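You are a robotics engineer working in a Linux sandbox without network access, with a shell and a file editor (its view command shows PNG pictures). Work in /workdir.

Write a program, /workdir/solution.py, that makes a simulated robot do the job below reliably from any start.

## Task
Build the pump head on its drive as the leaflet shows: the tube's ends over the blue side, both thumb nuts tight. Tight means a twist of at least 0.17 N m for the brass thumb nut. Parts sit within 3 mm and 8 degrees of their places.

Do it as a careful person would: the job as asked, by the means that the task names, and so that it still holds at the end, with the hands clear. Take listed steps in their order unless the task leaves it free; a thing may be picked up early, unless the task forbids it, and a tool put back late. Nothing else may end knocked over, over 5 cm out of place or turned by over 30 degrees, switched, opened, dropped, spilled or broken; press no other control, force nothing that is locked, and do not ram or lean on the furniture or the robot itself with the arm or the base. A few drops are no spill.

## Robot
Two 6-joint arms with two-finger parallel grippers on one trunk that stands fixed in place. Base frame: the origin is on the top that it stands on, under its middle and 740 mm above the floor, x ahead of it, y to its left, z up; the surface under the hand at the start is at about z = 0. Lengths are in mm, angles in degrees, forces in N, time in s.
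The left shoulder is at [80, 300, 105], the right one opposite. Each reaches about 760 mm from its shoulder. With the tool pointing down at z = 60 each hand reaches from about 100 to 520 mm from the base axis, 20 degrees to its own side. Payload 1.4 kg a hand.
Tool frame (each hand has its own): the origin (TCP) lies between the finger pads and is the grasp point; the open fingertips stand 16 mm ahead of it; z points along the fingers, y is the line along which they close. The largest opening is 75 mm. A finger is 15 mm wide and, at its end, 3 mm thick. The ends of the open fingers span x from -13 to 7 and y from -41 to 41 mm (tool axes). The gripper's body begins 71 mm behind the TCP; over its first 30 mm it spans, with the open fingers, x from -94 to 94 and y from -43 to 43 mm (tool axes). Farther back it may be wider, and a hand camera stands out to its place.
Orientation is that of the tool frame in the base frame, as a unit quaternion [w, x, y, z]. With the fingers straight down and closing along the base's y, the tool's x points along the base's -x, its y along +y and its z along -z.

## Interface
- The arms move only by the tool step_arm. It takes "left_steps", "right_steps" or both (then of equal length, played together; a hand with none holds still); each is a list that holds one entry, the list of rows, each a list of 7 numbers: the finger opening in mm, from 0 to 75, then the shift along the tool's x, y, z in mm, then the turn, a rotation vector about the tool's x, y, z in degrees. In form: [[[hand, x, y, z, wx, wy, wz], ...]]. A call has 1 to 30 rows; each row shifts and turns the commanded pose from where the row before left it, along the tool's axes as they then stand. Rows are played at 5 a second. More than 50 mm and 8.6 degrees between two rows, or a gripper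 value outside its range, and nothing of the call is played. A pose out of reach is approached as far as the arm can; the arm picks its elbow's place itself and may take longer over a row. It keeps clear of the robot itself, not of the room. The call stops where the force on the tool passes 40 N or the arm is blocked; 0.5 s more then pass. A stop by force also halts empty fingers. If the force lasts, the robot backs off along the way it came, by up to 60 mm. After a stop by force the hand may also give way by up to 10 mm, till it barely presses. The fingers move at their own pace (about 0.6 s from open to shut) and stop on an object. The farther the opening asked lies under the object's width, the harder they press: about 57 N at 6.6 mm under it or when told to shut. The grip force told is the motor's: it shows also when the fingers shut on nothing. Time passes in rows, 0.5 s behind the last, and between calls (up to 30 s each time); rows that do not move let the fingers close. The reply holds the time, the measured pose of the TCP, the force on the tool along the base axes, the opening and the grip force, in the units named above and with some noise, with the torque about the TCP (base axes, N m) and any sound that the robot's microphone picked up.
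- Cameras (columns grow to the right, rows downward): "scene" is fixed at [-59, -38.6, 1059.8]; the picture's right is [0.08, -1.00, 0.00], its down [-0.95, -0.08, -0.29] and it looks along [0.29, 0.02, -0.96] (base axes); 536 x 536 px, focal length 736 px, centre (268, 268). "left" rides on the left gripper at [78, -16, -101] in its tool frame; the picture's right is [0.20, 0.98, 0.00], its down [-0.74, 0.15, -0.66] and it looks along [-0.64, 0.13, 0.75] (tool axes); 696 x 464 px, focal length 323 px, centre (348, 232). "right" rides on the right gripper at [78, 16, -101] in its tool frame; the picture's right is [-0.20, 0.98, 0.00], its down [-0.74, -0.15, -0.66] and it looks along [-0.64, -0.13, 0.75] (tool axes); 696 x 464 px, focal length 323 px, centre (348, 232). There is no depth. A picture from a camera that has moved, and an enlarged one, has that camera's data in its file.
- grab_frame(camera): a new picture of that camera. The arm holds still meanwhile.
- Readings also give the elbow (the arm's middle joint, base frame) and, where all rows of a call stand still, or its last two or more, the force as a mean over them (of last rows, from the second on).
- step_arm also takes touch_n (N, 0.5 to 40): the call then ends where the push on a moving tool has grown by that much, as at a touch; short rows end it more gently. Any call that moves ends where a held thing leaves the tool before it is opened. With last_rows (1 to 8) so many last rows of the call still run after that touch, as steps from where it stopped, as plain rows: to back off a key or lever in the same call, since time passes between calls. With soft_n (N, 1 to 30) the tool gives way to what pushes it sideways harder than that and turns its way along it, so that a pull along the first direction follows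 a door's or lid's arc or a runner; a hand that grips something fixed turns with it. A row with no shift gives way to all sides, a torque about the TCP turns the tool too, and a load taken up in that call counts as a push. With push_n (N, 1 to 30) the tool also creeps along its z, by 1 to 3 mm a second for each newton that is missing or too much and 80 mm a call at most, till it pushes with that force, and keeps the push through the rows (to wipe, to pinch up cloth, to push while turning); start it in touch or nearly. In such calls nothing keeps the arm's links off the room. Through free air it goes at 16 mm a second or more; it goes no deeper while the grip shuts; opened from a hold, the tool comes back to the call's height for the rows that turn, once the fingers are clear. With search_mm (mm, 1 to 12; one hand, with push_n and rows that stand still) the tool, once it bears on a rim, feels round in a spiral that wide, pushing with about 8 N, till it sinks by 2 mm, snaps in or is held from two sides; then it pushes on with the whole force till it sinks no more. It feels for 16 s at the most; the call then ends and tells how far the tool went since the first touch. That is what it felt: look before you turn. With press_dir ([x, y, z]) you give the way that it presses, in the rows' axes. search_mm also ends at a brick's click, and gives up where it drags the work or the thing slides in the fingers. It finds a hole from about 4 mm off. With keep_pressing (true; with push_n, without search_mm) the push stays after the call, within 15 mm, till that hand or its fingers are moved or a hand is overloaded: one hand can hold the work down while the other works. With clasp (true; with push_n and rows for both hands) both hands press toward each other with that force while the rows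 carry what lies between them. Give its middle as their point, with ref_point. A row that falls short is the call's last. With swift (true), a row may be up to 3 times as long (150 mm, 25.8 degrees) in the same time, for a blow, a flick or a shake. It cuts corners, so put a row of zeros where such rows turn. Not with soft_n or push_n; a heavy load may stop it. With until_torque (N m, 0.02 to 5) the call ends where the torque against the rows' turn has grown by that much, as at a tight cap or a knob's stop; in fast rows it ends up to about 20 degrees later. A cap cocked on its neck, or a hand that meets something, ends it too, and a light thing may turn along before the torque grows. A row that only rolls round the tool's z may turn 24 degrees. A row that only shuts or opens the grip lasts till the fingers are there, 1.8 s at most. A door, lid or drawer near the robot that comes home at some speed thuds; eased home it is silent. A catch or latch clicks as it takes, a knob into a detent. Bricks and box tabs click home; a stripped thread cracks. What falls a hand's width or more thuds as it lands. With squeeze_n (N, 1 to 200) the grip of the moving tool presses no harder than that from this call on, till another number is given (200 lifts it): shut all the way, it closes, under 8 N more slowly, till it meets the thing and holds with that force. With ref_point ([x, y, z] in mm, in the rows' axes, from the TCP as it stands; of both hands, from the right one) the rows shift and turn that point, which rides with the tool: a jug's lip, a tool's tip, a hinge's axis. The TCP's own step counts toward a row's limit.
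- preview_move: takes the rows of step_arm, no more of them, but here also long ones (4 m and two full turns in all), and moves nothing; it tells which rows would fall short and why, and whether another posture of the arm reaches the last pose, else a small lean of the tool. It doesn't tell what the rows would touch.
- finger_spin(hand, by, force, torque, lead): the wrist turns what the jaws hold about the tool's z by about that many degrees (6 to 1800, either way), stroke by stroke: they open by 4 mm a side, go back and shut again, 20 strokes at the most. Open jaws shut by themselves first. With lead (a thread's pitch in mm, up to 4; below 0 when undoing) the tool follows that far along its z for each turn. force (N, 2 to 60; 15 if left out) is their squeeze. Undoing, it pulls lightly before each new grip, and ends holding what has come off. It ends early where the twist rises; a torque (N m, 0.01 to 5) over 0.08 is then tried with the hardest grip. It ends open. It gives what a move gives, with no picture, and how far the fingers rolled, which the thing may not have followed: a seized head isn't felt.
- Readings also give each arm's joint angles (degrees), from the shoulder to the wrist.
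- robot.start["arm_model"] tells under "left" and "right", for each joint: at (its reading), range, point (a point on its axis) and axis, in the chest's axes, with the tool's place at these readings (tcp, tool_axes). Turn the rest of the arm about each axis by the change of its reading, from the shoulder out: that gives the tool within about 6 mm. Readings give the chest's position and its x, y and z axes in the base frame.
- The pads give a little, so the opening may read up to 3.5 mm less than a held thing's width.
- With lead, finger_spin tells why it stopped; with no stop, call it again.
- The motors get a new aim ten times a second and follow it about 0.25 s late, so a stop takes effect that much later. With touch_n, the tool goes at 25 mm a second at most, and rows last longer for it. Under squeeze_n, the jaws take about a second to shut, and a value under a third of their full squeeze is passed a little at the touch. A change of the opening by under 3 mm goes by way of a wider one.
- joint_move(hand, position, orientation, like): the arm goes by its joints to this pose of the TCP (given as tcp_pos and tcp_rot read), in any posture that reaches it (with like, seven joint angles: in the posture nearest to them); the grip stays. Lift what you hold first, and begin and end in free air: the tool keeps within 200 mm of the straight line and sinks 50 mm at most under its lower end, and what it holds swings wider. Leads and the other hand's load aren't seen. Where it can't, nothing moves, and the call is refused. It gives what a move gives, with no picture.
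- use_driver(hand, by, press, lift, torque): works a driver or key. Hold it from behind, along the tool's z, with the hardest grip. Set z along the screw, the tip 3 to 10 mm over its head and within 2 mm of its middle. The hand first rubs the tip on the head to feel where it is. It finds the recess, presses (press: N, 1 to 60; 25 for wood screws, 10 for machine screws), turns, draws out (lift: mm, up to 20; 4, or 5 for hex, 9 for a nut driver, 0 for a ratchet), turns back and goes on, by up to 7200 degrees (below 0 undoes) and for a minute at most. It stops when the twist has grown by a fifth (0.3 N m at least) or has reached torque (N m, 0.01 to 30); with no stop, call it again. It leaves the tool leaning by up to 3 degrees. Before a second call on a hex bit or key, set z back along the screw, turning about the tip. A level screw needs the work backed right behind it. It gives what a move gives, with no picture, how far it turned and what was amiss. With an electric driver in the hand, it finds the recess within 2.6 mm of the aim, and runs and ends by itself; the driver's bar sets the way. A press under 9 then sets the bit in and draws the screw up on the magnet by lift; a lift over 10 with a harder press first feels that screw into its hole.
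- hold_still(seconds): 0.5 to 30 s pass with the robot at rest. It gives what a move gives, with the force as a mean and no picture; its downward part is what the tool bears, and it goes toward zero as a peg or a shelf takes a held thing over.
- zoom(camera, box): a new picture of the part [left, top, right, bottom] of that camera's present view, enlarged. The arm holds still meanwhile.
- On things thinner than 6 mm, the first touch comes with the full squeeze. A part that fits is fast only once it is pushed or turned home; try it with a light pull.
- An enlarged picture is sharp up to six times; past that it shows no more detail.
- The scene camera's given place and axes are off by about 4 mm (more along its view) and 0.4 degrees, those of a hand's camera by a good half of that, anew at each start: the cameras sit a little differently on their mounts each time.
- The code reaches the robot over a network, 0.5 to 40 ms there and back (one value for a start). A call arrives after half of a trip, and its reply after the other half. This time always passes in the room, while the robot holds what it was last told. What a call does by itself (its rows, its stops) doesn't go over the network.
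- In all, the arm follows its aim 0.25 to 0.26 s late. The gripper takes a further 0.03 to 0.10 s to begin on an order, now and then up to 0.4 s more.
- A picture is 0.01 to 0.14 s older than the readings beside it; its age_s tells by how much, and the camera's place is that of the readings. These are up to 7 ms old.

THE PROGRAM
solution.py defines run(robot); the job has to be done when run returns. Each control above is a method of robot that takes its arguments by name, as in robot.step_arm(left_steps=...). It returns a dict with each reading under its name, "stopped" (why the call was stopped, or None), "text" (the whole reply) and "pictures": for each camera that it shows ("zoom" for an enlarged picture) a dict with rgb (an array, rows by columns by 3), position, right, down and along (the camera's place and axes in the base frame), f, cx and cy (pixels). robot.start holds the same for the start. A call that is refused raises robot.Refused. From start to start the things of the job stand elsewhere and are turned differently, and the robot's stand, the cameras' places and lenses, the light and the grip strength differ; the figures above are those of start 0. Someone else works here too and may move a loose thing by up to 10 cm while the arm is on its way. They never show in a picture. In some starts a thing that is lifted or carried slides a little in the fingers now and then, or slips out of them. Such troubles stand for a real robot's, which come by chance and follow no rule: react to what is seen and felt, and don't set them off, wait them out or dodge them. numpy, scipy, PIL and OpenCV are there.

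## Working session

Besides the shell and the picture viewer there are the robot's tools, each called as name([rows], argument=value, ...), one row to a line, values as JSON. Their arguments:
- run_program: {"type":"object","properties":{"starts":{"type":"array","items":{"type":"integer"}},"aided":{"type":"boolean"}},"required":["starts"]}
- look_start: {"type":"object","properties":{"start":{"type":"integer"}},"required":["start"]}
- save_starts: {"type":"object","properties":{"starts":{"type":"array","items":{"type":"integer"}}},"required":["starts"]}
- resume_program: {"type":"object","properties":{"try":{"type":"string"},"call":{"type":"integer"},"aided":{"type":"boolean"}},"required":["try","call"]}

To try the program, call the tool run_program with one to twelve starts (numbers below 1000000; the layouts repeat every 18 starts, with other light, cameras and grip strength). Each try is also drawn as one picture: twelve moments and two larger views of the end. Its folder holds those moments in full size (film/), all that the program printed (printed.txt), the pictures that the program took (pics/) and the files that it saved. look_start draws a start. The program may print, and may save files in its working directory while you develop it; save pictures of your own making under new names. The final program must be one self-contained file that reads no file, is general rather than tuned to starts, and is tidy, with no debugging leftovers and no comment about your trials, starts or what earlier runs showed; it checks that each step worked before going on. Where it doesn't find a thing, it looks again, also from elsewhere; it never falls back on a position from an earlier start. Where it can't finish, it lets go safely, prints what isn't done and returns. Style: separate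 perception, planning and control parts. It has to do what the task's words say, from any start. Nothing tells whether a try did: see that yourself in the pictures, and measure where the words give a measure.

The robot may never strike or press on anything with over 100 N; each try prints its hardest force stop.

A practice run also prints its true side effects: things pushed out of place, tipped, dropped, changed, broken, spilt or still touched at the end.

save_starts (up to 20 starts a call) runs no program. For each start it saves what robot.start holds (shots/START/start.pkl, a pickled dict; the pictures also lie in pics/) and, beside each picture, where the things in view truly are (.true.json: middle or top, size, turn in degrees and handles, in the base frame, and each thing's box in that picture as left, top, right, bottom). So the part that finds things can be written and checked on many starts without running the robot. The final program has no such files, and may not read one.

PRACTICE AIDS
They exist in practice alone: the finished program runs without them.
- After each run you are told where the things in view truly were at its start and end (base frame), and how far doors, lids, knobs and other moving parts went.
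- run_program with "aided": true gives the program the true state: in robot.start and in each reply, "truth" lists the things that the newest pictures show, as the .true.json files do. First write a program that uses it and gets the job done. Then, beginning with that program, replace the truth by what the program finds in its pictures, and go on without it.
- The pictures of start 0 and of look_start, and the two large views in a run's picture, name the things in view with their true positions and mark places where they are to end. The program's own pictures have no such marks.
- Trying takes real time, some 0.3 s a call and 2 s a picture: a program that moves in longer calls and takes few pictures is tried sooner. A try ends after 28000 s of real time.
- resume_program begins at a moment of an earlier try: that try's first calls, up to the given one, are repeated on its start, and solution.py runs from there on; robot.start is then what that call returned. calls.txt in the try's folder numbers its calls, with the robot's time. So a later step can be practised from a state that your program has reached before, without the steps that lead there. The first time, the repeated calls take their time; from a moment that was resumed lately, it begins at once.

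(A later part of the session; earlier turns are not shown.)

```bash
cd /workdir; cat src/m_worker.py
```

```text
# ---------------------------------------------------------------- control: an arm with its camera

class Bench:
    """What is known to be on the table, and what has gone missing."""

    def __init__(self):
        self.things, self.lost, self.not_there = [], [], []
        self.span = (-440, 440)

    def all(self, model):
        return [thing for thing in self.things if thing.model is model]

    def loose(self, model):
        return [thing for thing in self.all(model) if not thing.mounted]

    @property
    def drive(self):
        return self.all(DRIVE)[0]

    @property
    def drive_looks(self):
        """The model that the drive is followed by, and the mounted track if that is a part of it."""
        track = [thing for thing in self.all(TRACK) if thing.mounted]
        return DRIVE_WITH_TRACK if track else DRIVE, track

    @property
    def tall(self):
        """The screens of the things that can hide a whole part."""
        return [thing.screen for thing in self.things if thing.model in (DRIVE, LEAFLET)]

    @property
    def shunned(self):
        """Things that were seen from afar more than once, but were not there on a close look."""
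        return [thing for thing in self.not_there
                if sum(other.model is thing.model and other.distance(thing.middle) < 15 for other in self.not_there) > 1]

    def add(self, thing):
        earlier = [old for old in self.lost if old.model is thing.model]
        if earlier:
            self.lost.remove(earlier[0])
            self.move(earlier[0], thing.frame)
        self.things.append(earlier[0] if earlier else thing)
        ys = thing.corners[:, 1]
        self.span = min(self.span[0], int(ys.min()) - 180), max(self.span[1], int(ys.max()) + 180)

    def move(self, thing, frame):
        """Gives a thing a new pose; the drive stands level on the table and takes along what is mounted."""
        if thing.model is DRIVE:
            frame = pose(frame[:3, 3] * [1, 1, 0], yaw=yaw_of(frame))
            for rider in self.things:
                rider.frame = frame @ inv(thing.frame) @ rider.frame if rider.mounted else rider.frame
        thing.frame = frame

    def lose(self, thing):
        thing.mounted = False
        self.things.remove(thing)
        self.lost.append(thing)
        self.not_there.append(Thing(thing.model, thing.frame))
        return Setback(f"the {thing.model.name} is not where it was")

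    def near(self, point, distance, *without):
        return [thing for thing in self.things if thing not in without and thing.distance(point, distance) < distance]

    def screens(self, thing, *without):
        """The things that may hide a part of this one."""
        return [other.screen for other in self.near(thing.middle, thing.model.radius + 70, thing, *without)
                if other.corners[:, 2].max() > thing.frame[2, 3] + 2 and not other.repeats(thing)]


class Worker:
    """One arm with its camera: looks at things, takes them and puts them in place."""

    PARKED = np.array([-8.0, -28.0, 100.0, 82.0, 90.0, 0.0])
    AROUND_NUT, TIGHT = 45.0, 0.27

    def __init__(self, robot, hand, bench):
        self.arm = Arm(robot, hand)
        self.camera = HandCamera(robot, self.arm)
        self.bench, self.other = bench, None
        self.held, self.hold, self.grip = None, None, None
        self.drive_bias, self.taken_at = None, None
        self.target, self.failures = None, []

    # -- moving about

    def space(self, *without, other_at=None):
        obstacles = [(thing.model.solid, thing.frame) for thing in self.bench.things if thing not in (self.held, *without)]
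        other = arm_solid(self.other.arm.kinematics, self.other.arm.joints if other_at is None else other_at)
        return Space(self.arm.kinematics, obstacles + [(other, np.eye(4)), (fence(*self.bench.span), np.eye(4))])

    def planner(self, part, *without):
        space = self.space(part, *without, other_at=self.PARKED)
        return Planner(space, self.camera.mount[:3, 3], self.failures, part, self.grip if part is self.held else grip_for(part))

    @property
    def load(self):
        return None if self.held is None else apply(self.hold, self.held.model.cloud)

    @property
    def load_radius(self):
        return 0.0 if self.held is None else self.held.model.radius

    def travel(self, joints, opening=None):
        width = self.arm.width if opening is None else max(opening, self.arm.width)
        lack, stops = self.space().route(self.arm.joints, joints, width, self.load)
        if lack > 12:
            raise Setback("there is no free way")
        self.arm.opening = self.arm.opening if opening is None else opening
        self.arm.follow(stops[1:])

    def hover(self, tool, heights, wanted, opening=None):
        """Goes to the lowest of the heights over a tool pose at which the hand is clear of everything."""
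        self.target, space = tool, self.space()
        for height in heights:
            above = eased(self.arm.kinematics, shifted(tool, UP * height), radius=self.load_radius)
            if space.clearance(above, opening or self.arm.width, self.load)[0] >= wanted:
                break
        self.travel(self.arm.posture(above), opening)

    def park(self):
        self.target = None
        if np.abs(self.arm.joints - self.PARKED).max() > 5:
            self.travel(self.PARKED)

    def rise(self, height):
        self.arm.slide(eased(self.arm.kinematics, shifted(self.arm.tool, UP * height), radius=self.load_radius), 8.0)

    def lift(self):
        """Rises off the table, and over the studs where the hand is at the drive."""
        tool, level = self.arm.tool, 35.0
        lowest = apply(tool, [[0, 0, 16]] if self.held is None else self.load)[:, 2].min()
        if any(drive.distance(tool[:3, 3] * [1, 1, 0] + UP * 20) < 5 for drive in self.bench.all(DRIVE)):
            level = STUD_TOP + 15
        if lowest < level:
            self.rise(max(level - lowest, 25))

    # -- looking

    def screens(self, thing, *without):
        if self.held is not None:
            self.held.frame = self.arm.tool @ self.hold
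        return [self.arm.screen] + self.bench.screens(thing, *without)

    def see_drive(self, reach):
        """Corrects the arm by where its camera sees the drive, unless that has plainly been moved; gives the offset."""
        drive, (model, track) = self.bench.drive, self.bench.drive_looks
        screens, spread = self.screens(drive, *track), [10, 10, 10, 5, 5, 5]
        view = self.camera.close_up(apply(drive.frame, block((-75, 75), (-60, 60), (DECK, STUD_TOP))), reach)
        fit = refine(view, model, drive.frame, spread, 3.0, screens) if reach <= 4 else Fit(drive.frame)
        if fit.score < 0.7:
            turns = range(-40, 41, 4) if reach > 50 else (-4, 0, 4)
            guesses = variants(drive.frame, view, turns, (-14, -7, 0, 7, 14))
            fit = max(fit, hunt(view, model, guesses, max(reach, 12), spread, screens, 0.82 if reach > 20 else 0.68))
        offset = np.linalg.norm(offset_between(drive.frame, fit.frame, UP * DECK)[:2])
        if fit.score < (0.55 if offset < 8 else 0.66):
            if reach > 50:
                raise Setback("the drive is not where it was")
            return self.see_drive(45 if reach < 35 else 110)
        if offset > (55 if self.drive_bias is None else 30):
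            self.bench.move(drive, fit.frame)
        self.arm.correct(drive.frame @ inv(fit.frame) @ self.arm.tool)
        self.drive_bias = self.arm.kinematics.bias
        return offset

    def meet_drive(self):
        """Looks at the drive from high above, to learn the arm's bias there; gives how far off the drive seemed."""
        kinematics, centre, in_view = self.arm.kinematics, apply(self.bench.drive.frame, UP * DECK), np.array([-20, 0, 135])
        kinematics.bias, self.drive_bias = np.zeros(6), None
        out = centre[:2] - kinematics.base
        turn = tool_down(math.degrees(math.atan2(out[1], out[0])))
        self.travel(self.arm.posture(eased(kinematics, pose(centre - turn @ in_view, turn), pivot=in_view)), 75.0)
        self.camera.calibrate()
        offset = self.see_drive(40)
        self.see_drive(4)
        return offset

    def see_near(self, thing, spread, reach=0.0, view=None):
        """Fits a thing where it should be, and if that fails, anywhere within reach."""
        view, screens = view or self.camera.close_up(thing.corners, 6 + reach / 2), self.screens(thing)
        guesses = variants(thing.frame, view, (-9, -4.5, 0, 4.5) if thing.model is NUT else (0,))
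        fit = max(refine(view, thing.model, guess, spread, 2.5, screens) for guess in guesses)
        if reach and fit.score < 0.72:
            guesses = [frame for guess in guesses for frame in variants(guess, view, depths=(-5, 0, 5))]
            fit = max(fit, hunt(view, thing.model, guesses, reach, spread, screens, 0.68))
        return fit

    def see_loose(self, part):
        """Finds a loose part from above it, and the things around it in the same picture."""
        model, view, spread = part.model, self.camera.whole(), [10, 10, 10, 8, 8, 10]
        turns = {ROTOR: range(0, 120, 12), DISC: range(0, 120, 15), NUT: (0, 9), ROLLER: (0,)}.get(model, (-6, 0, 6))
        rough = hunt(view, model, variants(part.frame, view, turns, (-12, -4, 4, 12)), 36, spread, self.screens(part))
        if rough.score < 0.75:
            foot = part.middle * [1, 1, 0] + UP * part.corners[:, 2].min()
            rough = max(rough, hunt(view, model, rests(model, foot), 36, spread, self.screens(part)))
        known, part.frame = part.frame, rough.frame
        fit = self.see_near(part, spread, 4)
        part.frame = known
        if fit.score < 0.62:
            raise self.bench.lose(part)
        shift = UP * np.clip(part.middle[2] - apply(fit.frame, UP * model.height / 2)[2], -10, 10)
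        self.arm.correct(shifted(self.arm.tool, shift))
        part.frame, view.frame = shifted(fit.frame, shift), self.camera.frame
        for thing in self.bench.near(part.middle, 100, part):
            if thing.repeats(part):
                self.bench.lose(thing)
            elif not thing.mounted and thing.model not in (DRIVE, LEAFLET):
                fit = match(view, thing.model, variants(thing.frame, view, (-3, 0, 3)), 20, [6, 6, 3, 2, 2, 3], self.screens(thing))
                if fit.score > 0.65 and fit.share > 0.3:
                    thing.frame = fit.frame

    def see_held(self, view=None):
        """Measures how the part lies in the hand."""
        part = self.held
        part.frame = self.arm.tool @ self.hold
        view = view or self.camera.close_up(part.corners, 10)
        fit = self.see_near(part, [4, 4, 4, 4, 4, 5], 8, view) if self.holding else Fit(part.frame)
        if part.model is ROLLER and fit.score:
            fit = max(refine(view, ROLLER, centred(guess, self.arm.tool), [4, 0.03, 4, 0.1, 4, 5], 1.0, self.screens(part))
                      for guess in variants(fit.frame, view, depths=np.arange(-6, 7, 1.5)))
        if fit.score < 0.5:
            raise Setback(f"the {part.model.name} is not in the hand as it should be")
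        part.frame, self.hold = fit.frame, inv(self.arm.tool) @ fit.frame

    def see_work(self, seat, reach=4):
        """Measures the drive, the part in the hand and what will carry it; gives the part's pose in its seat."""
        self.see_drive(reach)
        carrier, view = seat.carrier, None
        if carrier.model is ROTOR:
            view = self.camera.close_up(np.vstack([self.held.corners, carrier.corners]), 4)
        self.see_held(view)
        if carrier.model is ROTOR:
            fit = self.see_near(carrier, [0.5, 0.5, 0.1, 0.1, 0.1, 3], view=view)
            carrier.frame = fit.frame if fit.score > 0.5 else carrier.frame
        return inv(seat.frame()) @ self.held.frame

    def see_placed(self, part):
        """Measures a part that has been let go on the drive."""
        self.see_drive(4)
        fit = self.see_near(part, [2, 2, 3, 3, 3, 5], 8)
        if fit.score < 0.5:
            raise self.bench.lose(part)
        part.frame = fit.frame

    # -- taking and leaving

    @property
    def holding(self):
        return self.held is not None and self.arm.width > self.grip.width - 6

    def pick(self, part, seat):
        arm, near = self.arm, None
        for _ in range(3):
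            self.grip = grip_for(part)
            grasp = self.planner(part).choose(seat, near)[1]
            if grasp is None or part.lying and not isinstance(seat, Spot):
                raise Setback(f"the {part.model.name} cannot be grasped as it lies")
            top = part.corners[:, 2].max() - apply(part.frame @ grasp, [0, 0, 16])[2]
            if near is not None and np.linalg.norm(rotvec(inv(near) @ part.frame @ grasp)) < 25:
                break
            near = part.frame @ grasp
            self.hover(near, top + np.array([26, 40, 60, 80, 110]), 20, self.grip.opening)
            self.see_loose(part)
        else:
            raise Setback(f"the {part.model.name} looks different from each side")
        self.target, ahead = part.frame @ grasp, UP * min(top + 4, 14)
        arm.slide(eased(arm.kinematics, shifted(self.target, UP * (top + 8)), 0.0), 8.0)
        arm.settle(shifted(self.target, ahead), 1.5, 0)
        fit = self.see_near(part, [4, 4, 4, 3, 3, 4], 6)
        if fit.score < 0.55:
            raise self.bench.lose(part)
        part.frame = fit.frame
        arm.settle(shifted(part.frame @ grasp, ahead), 0.7, 3)
        if arm.lower(part.frame @ grasp) > 4.5:
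            raise Setback(f"the fingers do not get down beside the {part.model.name}")
        arm.grip(0.0, squeeze_n=200)
        self.held, self.hold, self.taken_at = part, inv(arm.tool) @ part.frame, (arm.tool, part.frame)
        self.lift()
        self.see_held()

    def release(self):
        arm, part = self.arm, self.held
        part.frame = arm.tool @ self.hold
        arm.relax()
        arm.grip(self.grip.let_go)
        self.held = None
        self.rise(max(part.corners[:, 2].max() - apply(arm.tool, [0, 0, 16])[2], 0) + 25)

    def leave(self, tool, frame):
        """Sets the held part down with the tool at a pose; the part comes to rest at the frame."""
        arm, part = self.arm, self.held
        self.hover(tool, (30, 45, 65), 20)
        arm.slide(eased(arm.kinematics, shifted(tool, UP * 12), 0.0, self.load_radius), 8.0)
        arm.slide(shifted(tool, UP * -5), 3.0)
        self.release()
        part.frame = frame

    def put_down(self, spots):
        """Leaves the held part on the best of the spots, or where it was taken if none is in reach."""
        grasp, planner = inv(self.hold), self.planner(self.held)
        options = [(*planner.turn_for(spot, grasp)[::-1], spot) for spot in spots]
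        cost, turn, spot = min(options, key=first, default=(np.inf, None, None))
        if cost == np.inf:
            return self.leave(*self.taken_at)
        return self.leave(spot.tools(grasp[None])[0, turn], spot.frame(spot.turns[turn]))

    def get_clear(self):
        """Stops pressing and rises after a setback; a part that has left the hand counts as lost."""
        arm = self.arm
        if self.target is not None:
            self.failures.append(self.target)
        self.target = None
        arm.relax()
        if not self.holding:
            if self.held in self.bench.things:
                self.held.frame = arm.tool @ self.hold
                self.bench.lose(self.held)
            self.held = None
            arm.grip(min(arm.width + 10, 75.0) if arm.opening == 0 else arm.opening)
        self.lift()

    # -- building

    def enter(self, seat):
        """Brings the held part over its seat and a little way onto it; gives the part's pose once home."""
        arm, part = self.arm, self.held
        arm.kinematics.bias = self.drive_bias
        turn, cost = self.planner(part).turn_for(seat, inv(self.hold))
        if cost == np.inf:
            raise Setback(f"the {part.model.name} cannot be brought to its seat as it is held")

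        def tool_at(height):
            return shifted(seat.frame(seat.turns[turn]), UP * height) @ inv(self.hold)

        def line_up(tolerance, tries):
            arm.settle(tool_at(seat.entry + 4), tolerance, tries, self.hold[:3, 3], part.model.radius * (part.model.period > 20))

        self.hover(tool_at(STUD_TOP - seat.frame()[2, 3]), (20, 35), 15)
        self.see_work(seat, 15)
        arm.slide(eased(arm.kinematics, tool_at(seat.entry + 10), 0.0, part.model.radius), 8.0)
        for _ in range(5):
            line_up(0.8, 2)
            self.see_work(seat)
            line_up(0.35, 6)
            arm.dip(apply(inv(seat.frame()) @ arm.tool, self.hold[:3, 3])[2] - seat.entry + 7)
            if seat.entered(self.see_work(seat)):
                return seat.frame(seat.turns[turn])
            self.rise(16)
        raise Setback(f"the {part.model.name} does not go onto its seat")

    def press(self, seat, depth):
        """Presses a part home with the tips of the open fingers, aiming so far below its top."""
        arm, tool = self.arm, self.planner(Thing(seat.model, seat.frame())).pressing_tool(seat)
        self.hover(tool, (30, 45), 8, 75.0)
        self.see_drive(10)
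        arm.settle(shifted(tool, UP * 14), 1.0, 2)
        arm.slide(shifted(tool, UP * -depth), 3.0)
        arm.relax()
        self.rise(35)

    def insert(self, seat):
        """Puts the held part into its seat, presses it home if it may have stuck on the studs, and checks it."""
        part, home = self.held, self.enter(seat)
        if part.frame[2, 3] - home[2, 3] > self.grip.drop + 1:
            self.arm.slide(shifted(home, UP * (self.grip.drop - 1.5)) @ inv(self.hold), 3.0)
        self.release()
        part.frame = home
        for depth in (8, 16, 28) if self.grip.drop else (0, 8, 20) if part.model in PRESSES else (0,):
            if depth:
                self.press(seat, depth)
            self.see_placed(part)
            if seat.holds(part.frame):
                part.mounted = True
                return
        raise Setback(f"the {part.model.name} does not sit right")

    def twist(self, tools, squeeze, torque):
        """Turns a nut through the tool poses, lets go and turns back; tells whether the torque ended the stroke."""
        arm = self.arm
        rows = [arm.posture(tool) + arm.lag for tool in tools]
        arm.grip(0.0, squeeze_n=squeeze)
        stopped = arm.play(rows[1:] + rows[-1:], until_torque=torque)
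        reached = np.argmin([np.abs(row - arm.joints).max() for row in rows])
        arm.play([arm.joints] * 2, [0.0, self.AROUND_NUT])
        self.held = None
        arm.follow(rows[reached::-1])
        return "torque" in (stopped or "")

    def start_nut(self, thread):
        """Sets the held nut on its stud and gives it a first turn."""
        nut = self.held
        self.enter(thread)
        nut.mounted = True
        self.twist(self.planner(nut).stroke(thread, self.arm.kinematics.forward(self.arm.aim - self.arm.lag)), 35, 0.15)
        self.rise(25)

    def tighten(self, nut, thread):
        """Runs a nut down stroke by stroke, then turns it with the hardest grip till the twist stops it twice."""
        arm, planner = self.arm, self.planner(nut)
        grasp = planner.twisting_grasp(thread)[1]

        def start():
            return shifted(thread.frame(), UP * np.clip(nut.frame[2, 3] - thread.frame()[2, 3], -1, 6)) @ grasp

        arm.kinematics.bias = self.drive_bias
        self.hover(start(), (30, 45), 12, self.AROUND_NUT)
        self.see_drive(10)
        arm.slide(start(), 5.0)
        stops, turned_by = 0, 0.0
        for count in itertools.count():
            if count % 3 == 0 or stops:
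                self.see_placed(nut)
                if not thread.centres(nut.frame):
                    nut.mounted = False
                    raise Setback("a nut is not on its stud")
            arm.settle(start(), 1.3, 1)
            tools = planner.stroke(thread, start(), 2.5 if stops else thread.STEP)
            stopped = self.twist(tools, *((200, self.TIGHT) if stops else (35, 0.15)))
            stops = stops + 1 if stopped else 0
            turned_by += thread.STEP * len(tools)
            if stops == 3 or turned_by > 4500:
                break
        self.see_placed(nut)
        self.rise(30)
        if stops < 3 or not thread.holds(nut.frame):
            raise Setback("a nut does not come tight")
```

```bash
cd /workdir; cat src/z_job.py src/k_arm.py
```

```text
# ---------------------------------------------------------------- control: the job

class Job:
    """Builds the pump head in the leaflet's order, and tries each step anew after a setback."""

    ATTEMPTS, LOOKS, DETOUR = 7, 16, 8.0

    def __init__(self, robot):
        self.bench = Bench()
        self.scene = Camera(robot, "scene")
        self.workers = left, right = [Worker(robot, hand, self.bench) for hand in HANDS]
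        left.other, right.other = right, left

    # -- finding things

    def screens(self, worker=None, joints=None):
        """The robot as the scene camera sees it, or as a worker's camera does from a posture."""
        screens = [(MAST, np.eye(4), 0.0), (ARM_BASES, np.eye(4), 0.0)]
        screens += [(arm_solid(w.arm.kinematics, w.arm.joints), np.eye(4), -15.0) for w in self.workers if w is not worker]
        return screens + ([(hand_solid(75), worker.arm.kinematics.forward(joints), 2.0)] if worker else [])

    def lookouts(self):
        """Each way of looking at the table, as a worker (none for the scene camera), a posture and a view."""
        yield None, None, self.scene.lens
        for worker in self.workers:
            space = worker.space(other_at=worker.PARKED)
            for joints in LOOKOUTS:
                tool = worker.arm.kinematics.forward(joints)
                if space.clearance(tool, 75)[0] > 25 and body_gap(worker.arm.kinematics, joints) > 15:
                    yield worker, joints, worker.camera.lens_at(tool @ worker.camera.mount)

    def search(self, counts, looks):
        """Looks over the table, each time from where most is left to see, till so many things of each kind are known.

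        Gives the doubtful things that were seen.
        """
        search, doubtful = Search(counts), []
        for thing in self.bench.lost:
            search.suspect(thing, 80, 20000)
        for _ in range(looks):
            wanted = [model for model, count in counts.items() if len(self.bench.all(model)) < count]
            if not wanted:
                break
            tall = self.bench.tall
            worker, joints, _ = max(self.lookouts(), key=lambda way: search.gain(way[2], self.screens(*way[:2]) + tall, wanted))
            if worker:
                worker.other.park()
                worker.travel(joints, 75.0)
                if not worker.camera.mount_score:
                    worker.camera.calibrate()
            view, screens = (worker.camera if worker else self.scene).mosaic(), self.screens(worker, worker and worker.arm.joints)
            found, unsure = scan(view, self.bench.things, screens, self.bench.shunned)
            for thing in found:
                self.bench.add(thing)
            search.note(view, screens + self.bench.tall)
            for thing in unsure:
                search.suspect(thing, 20, 500)
            doubtful += unsure
        return doubtful

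    def find(self, model):
        """The loose things of a kind. If none is known they are looked for, and at last the likeliest is taken on trust."""
        if not self.bench.loose(model):
            doubtful = self.search({model: len(self.bench.all(model)) + 1}, self.LOOKS)
            doubtful = [thing for thing in doubtful if thing.model is model]
            if doubtful and not self.bench.loose(model):
                self.bench.add(max(doubtful, key=lambda thing: sum(map(thing.repeats, doubtful))))
        if not self.bench.loose(model):
            self.bench.not_there.clear()
            raise Setback(f"no {model.name} can be found")
        return self.bench.loose(model)

    def locate_drive(self):
        """Measures the drive anew with the scene camera; a bare drive that is not nearby is looked for everywhere."""
        self.withdraw()
        drive, (model, track) = self.find(DRIVE)[0], self.bench.drive_looks
        view = self.scene.close_up(drive.corners, 110)
        poses = variants(drive.frame, view, range(-40, 41, 4))
        fit = examine(view, model, poses, 110, self.screens() + self.bench.screens(drive, *track))
        if fit.score > CLUES[DRIVE].sure:
            self.bench.move(drive, fit.frame)
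        elif not any(thing.mounted for thing in self.bench.things):
            self.bench.lose(drive)
            self.bench.not_there.pop()
            self.find(DRIVE)

    # -- choosing

    def spots(self, part, workers):
        clutter = TableMap(self.scene.whole(), self.screens() + [part.screen]).clutter()
        space = workers[0].space(part, other_at=Worker.PARKED)
        return free_spots(space, part.model, [worker.arm.kinematics.base for worker in workers], clutter)

    def detours(self, part, seat):
        """Ways of bringing a part to its seat by a free spot, as (cost, worker, part, spot)."""
        for taker, builder in itertools.product(self.workers, repeat=2):
            if reach_cost(taker.arm.kinematics, part.frame @ grip_for(part).grasps, 15).min() == np.inf:
                continue
            if seat.costs(builder.arm.kinematics, seat.tools(GRIPS[part.model].grasps)).min() == np.inf:
                continue
            for spot in self.spots(part, (taker, builder)):
                onward = builder.planner(Thing(part.model, spot.frame()), part).onward_costs(spot, seat)
                spot.turns = spot.turns[onward < onward.min() + 1.0]
                cost, grasp = taker.planner(part).choose(spot) if len(spot.turns) else (np.inf, None)
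                if grasp is not None:
                    turn = spot.turns[taker.planner(part).turn_for(spot, grasp)[0]]
                    cost += builder.planner(Thing(part.model, spot.frame(turn)), part).choose(seat)[0]
                    yield cost + self.DETOUR, taker, part, spot

    def plan(self, seat):
        """The cheapest next move toward filling a seat, as a worker, a part and where it is to go."""
        parts = self.find(seat.model)
        plans = [(worker.planner(part).choose(seat)[0], worker, part, seat)
                 for part in parts if not part.lying for worker in self.workers]
        if min(map(first, plans), default=np.inf) > 2 * self.DETOUR:
            plans += [plan for part in parts for plan in self.detours(part, seat)]
        cost, *plan = min(plans, key=first, default=[np.inf])
        if cost == np.inf:
            raise Setback(f"the {seat.model.name} is out of reach")
        return plan

    # -- doing

    def call(self, worker):
        """Makes a worker ready: the other one out of the way, and its own bias known."""
        worker.other.park()
        if worker.drive_bias is None and worker.meet_drive() > 28:
            self.locate_drive()
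            worker.meet_drive()
        worker.arm.kinematics.bias = worker.drive_bias

    def fetch(self, seat):
        """Gets a part for the seat into a hand that can put it there; gives that worker."""
        for _ in range(4):
            worker, part, place = self.plan(seat)
            self.call(worker)
            worker.pick(part, place)
            if place is seat:
                return worker
            worker.put_down([place])
        raise Setback(f"the {seat.model.name} cannot be brought to its seat")

    def mount(self, seat):
        self.fetch(seat).insert(seat)

    def fasten(self, thread):
        nuts = [nut for nut in self.bench.all(NUT) if nut.mounted and thread.centres(nut.frame)]
        if not nuts:
            worker = self.fetch(thread)
            nuts = [worker.held]
            worker.start_nut(thread)
        worker = min(self.workers, key=lambda worker: worker.planner(nuts[0]).twisting_grasp(thread)[0])
        self.call(worker)
        worker.tighten(nuts[0], thread)

    def recover(self):
        """Frees the hands after a setback."""
        for worker in self.workers:
            worker.get_clear()
        for worker in self.workers:
            if worker.held is not None:
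                worker.put_down(self.spots(worker.held, [worker]))

    def steps(self):
        """The leaflet's steps, each as a name, an action and a seat."""
        drive = self.bench.drive
        yield "rotor", self.mount, Seat(ROTOR, drive, (0, 0, DECK), 8)
        rotor = self.bench.all(ROTOR)[0]
        for pin in PINS:
            yield "rollers", self.mount, Seat(ROLLER, rotor, (*pin, 8), 23)
        yield "disc", self.mount, Seat(DISC, rotor, (0, 0, 24), 7)
        yield "track", self.mount, Seat(TRACK, drive, (0, 0, DECK), 46)
        yield "cover", self.mount, Seat(COVER, drive, (0, 0, DECK + 34), 12)
        for stud in STUDS + STUDS[:1]:
            yield "nuts", self.fasten, Thread(drive, stud)

    def insist(self, action, *arguments, anew=True):
        """Does an action; after a setback frees the hands, takes its bearings anew and does it again."""
        for attempt in range(self.ATTEMPTS):
            try:
                if attempt:
                    self.recover()
                if attempt and anew:
                    self.locate_drive()
                    for worker in self.workers:
                        worker.drive_bias = None
                return action(*arguments)
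            except Setback as setback:
                trouble = setback
        raise trouble

    def survey(self):
        for worker in self.workers:
            worker.arm.jump(worker.PARKED)
        self.search({LEAFLET: 1, DRIVE: 1, **{model: CLUES[model].count for model in PARTS}}, 7)
        self.find(DRIVE)

    def withdraw(self):
        for worker in self.workers:
            worker.park()

    def finish(self):
        self.recover()
        self.withdraw()

    def run(self):
        name = "survey"
        try:
            self.insist(self.survey)
            for name, action, seat in self.steps():
                self.insist(action, seat)
        except Setback as setback:
            print(f"Not done: {name} and all after it, because {setback}.")
        try:
            self.insist(self.finish, anew=False)
        except Setback as setback:
            print(f"The hands are not parked, because {setback}.")


def run(robot):
    Job(robot).run()


# ---------------------------------------------------------------- control: one arm

class Setback(Exception):
    """A step did not work; the job looks again and tries anew."""


class Arm:
    """Moves one arm to true tool poses, making up for the friction and the bias of its joints."""

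    FRICTION = np.array([0.25, 0.7, 0.7, 0.35, 0.35, 0.3])
    SIDES = np.array([1, 1, 1, -1, 1, 1])
    SHOULDER, TRIMMING = np.eye(6)[1], [0, 1, 3, 5]

    def __init__(self, robot, hand):
        self.robot, self.hand = robot, hand
        model = robot.start["arm_model"][hand], np.array(robot.start["chest position"])
        self.as_read, self.kinematics = Kinematics(*model), Kinematics(*model)
        self.opening = 75.0
        self.read(robot.start)
        self.aim = self.joints
        self.lag, self.way = np.zeros(6), np.zeros(6)

    def read(self, reply):
        w, *xyz = reply[self.hand + "_tcp_rot"]
        joints = self.as_read.inverse(pose(reply[self.hand + "_tcp_pos"], Rotation.from_quat([*xyz, w]).as_matrix()))
        told = np.delete(reply[self.hand + "_joint angles"], 2)
        self.joints = joints if np.abs(joints - told).max() < 1.0 else told
        self.width = reply[self.hand + "_grip_width"]
        self.reply = reply
        if reply["stopped"]:
            self.aim = self.joints
        return reply["stopped"]

    @property
    def tool(self):
        return self.kinematics.forward(self.joints)

    @property
    def screen(self):
        return hand_solid(round(self.width)), self.tool, 1.2

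    def correct(self, true_tool):
        """Changes the bias so that the present readings mean this pose."""
        for _ in range(3):
            miss = np.concatenate([true_tool[:3, 3] - self.tool[:3, 3], rotvec(true_tool @ inv(self.tool))])
            slope = self.kinematics.jacobian(self.joints)
            self.kinematics.bias = self.kinematics.bias + np.linalg.solve(slope.T @ slope + 0.01 * np.eye(6), slope.T @ miss)

    def posture(self, tool):
        joints = self.kinematics.inverse(tool)
        if self.kinematics.margin(joints) < -2.0:
            raise Setback("a pose is out of reach")
        return joints

    def play(self, postures, openings=None, **options):
        """Plays one row for each posture; gives why the arm stopped early, or None."""
        postures = np.clip(postures, *(self.as_read.limits + [0.3, -0.3]).T)
        rows = [(joints, opening) for a, b, opening in zip([self.aim, *postures], postures, openings or itertools.repeat(self.opening))
                for joints in self.rows_through([a, b], 48.0, 8.4)]
        for start in range(0, len(rows), 30):
            steps = []
            for joints, self.opening in rows[start:start + 30]:
                step = inv(self.as_read.forward(self.aim)) @ self.as_read.forward(joints)
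                steps.append([float(v) for v in (self.opening, *step[:3, 3], *rotvec(step))])
                self.aim = joints
            if self.read(self.robot.step_arm(**{self.hand + "_steps": [steps]}, **options)):
                return self.reply["stopped"]
        return None

    def rows_through(self, stops, shift=40.0, turn=8.0):
        """Postures along straight lines in joint space, with the tool at most so far apart."""
        rows = []
        for a, b in zip(stops, stops[1:]):
            probe = [self.as_read.forward(q) for q in np.linspace(a, b, 13)]
            steps = [inv(p) @ q for p, q in zip(probe, probe[1:])]
            longest = max(max(np.linalg.norm(s[:3, 3]) / shift, np.linalg.norm(rotvec(s)) / turn) for s in steps)
            rows += list(np.linspace(a, b, math.ceil(12 * longest + 1e-6) + 1)[1:])
        return rows

    def jump(self, joints):
        """Goes by the joints to a posture, which also makes the commanded pose known again."""
        self.aim = np.clip(joints, *(self.as_read.limits + [1.0, -1.0]).T)
        frame = self.as_read.forward(self.aim)
        x, y, z, w = Rotation.from_matrix(frame[:3, :3]).as_quat().tolist()
        try:
            self.read(self.robot.joint_move(hand=self.hand, position=frame[:3, 3].tolist(), orientation=[w, x, y, z],
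                                            like=np.insert(self.aim, 2, 0).tolist()))
        except self.robot.Refused as refusal:
            self.aim = self.joints
            raise Setback(f"the {self.hand} arm cannot go there: {refusal}") from None

    def follow(self, stops):
        """Goes through free air along postures."""
        rows = self.rows_through([self.aim, *stops])
        self.way = np.zeros(6)
        if self.play(rows + rows[-1:]):
            raise Setback(f"the {self.hand} arm was stopped on its way: {self.reply['stopped']}")
        if np.abs(self.joints - stops[-1]).max() > 4.0:
            self.jump(stops[-1])

    def grip(self, opening, **options):
        return self.play([self.aim] * 2, [opening] * 2, **options)

    def line_to(self, goal, step):
        """Rows that take the tool straight from its aim to a pose, leading by the lag."""
        start = self.kinematics.forward(self.aim - self.lag)
        shift, turn = goal[:3, 3] - start[:3, 3], rotvec(goal @ inv(start))
        count = math.ceil(max(np.linalg.norm(shift) / step, np.linalg.norm(turn) / 4.0) + 1e-6)
        frames = [shifted(turned(start, turn * s, start[:3, 3]), shift * s) for s in np.arange(1, count + 1) / count]
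        return [self.posture(eased(self.kinematics, frame, margin=-1.0)) + self.lag for frame in frames]

    def slide(self, goal, step=4.0, **options):
        rows = self.line_to(goal, step)
        self.way = np.zeros(6)
        return self.play(rows + rows[-1:], **options)

    def relax(self):
        """Takes back the command to where the arm is, so that it presses no more."""
        self.lag, self.way = np.zeros(6), np.zeros(6)
        rows = self.rows_through([self.aim, self.joints])
        self.play(rows + rows[-1:])

    def approach(self, aim, chosen):
        """Backs the chosen joints off and brings them to an aim, each always from the same side."""
        friction = np.maximum(self.FRICTION, self.SHOULDER * np.minimum(self.lag, 1.4))
        before = aim - chosen * self.way * (2 * friction + 0.3)
        if self.play(self.rows_through([self.aim, before], 15.0, 5.0) + [before, (before + aim) / 2, aim, aim]):
            raise Setback(f"the {self.hand} arm met something: {self.reply['stopped']}")

    def settle(self, goal, tolerance, tries, point=(0, 0, 16), radius=0.0):
        """Brings a point of the tool onto its goal, and trims each way of missing it with one joint alone."""
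        target = self.posture(goal)
        if not self.way.any() or np.abs(self.joints - target).max() > 1.2:
            self.lag, self.way = (self.lag if self.way.any() else self.SIDES * self.FRICTION), self.SIDES
            self.approach(target + self.lag, np.ones(6))
        for _ in range(tries):
            slope = self.kinematics.jacobian(self.joints)
            slope[:3] += np.radians(np.cross(slope[3:].T, self.tool[:3, :3] @ point)).T
            slope = slope[np.ix_([0, 1, 2, 5], self.TRIMMING)]
            miss = [*(apply(goal, point) - apply(self.tool, point)), rotvec(goal @ inv(self.tool))[2]]
            change = np.linalg.solve(slope, miss)
            wrong = np.abs(change) * np.linalg.norm(slope * [[1], [1], [0.25], [math.radians(radius)]], axis=0) > tolerance
            if not wrong.any():
                break
            chosen, step = np.zeros(6), np.zeros(6)
            chosen[self.TRIMMING], step[self.TRIMMING] = wrong, change * wrong
            self.approach(self.aim + 0.8 * step, chosen)
        self.lag = self.aim - self.joints

    def dip(self, depth):
        """Lowers the tool by the shoulder alone, so that the other joints stay exactly as they are."""
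        step = self.SHOULDER / -self.kinematics.jacobian(self.joints)[2, 1]
        start = np.where(step, np.maximum(self.aim, self.joints + self.FRICTION), self.aim)
        self.lag, goal = start - self.joints, self.tool[2, 3] - depth
        stopped = self.play([start + step * depth * share for share in (0.2, 0.4, 0.6, 0.8, 1, 1)])
        short = self.tool[2, 3] - goal
        if short > 2.5 and not stopped:
            self.play([self.aim + step * min(short, 8) * share for share in (0.5, 1, 1)])

    def lower(self, goal):
        """Slides down to a pose; gives how far the tool stays above it."""
        if not self.slide(goal) and self.tool[2, 3] - goal[2, 3] > 2.0:
            self.dip(min(self.tool[2, 3] - goal[2, 3], 6))
        return self.tool[2, 3] - goal[2, 3]
```

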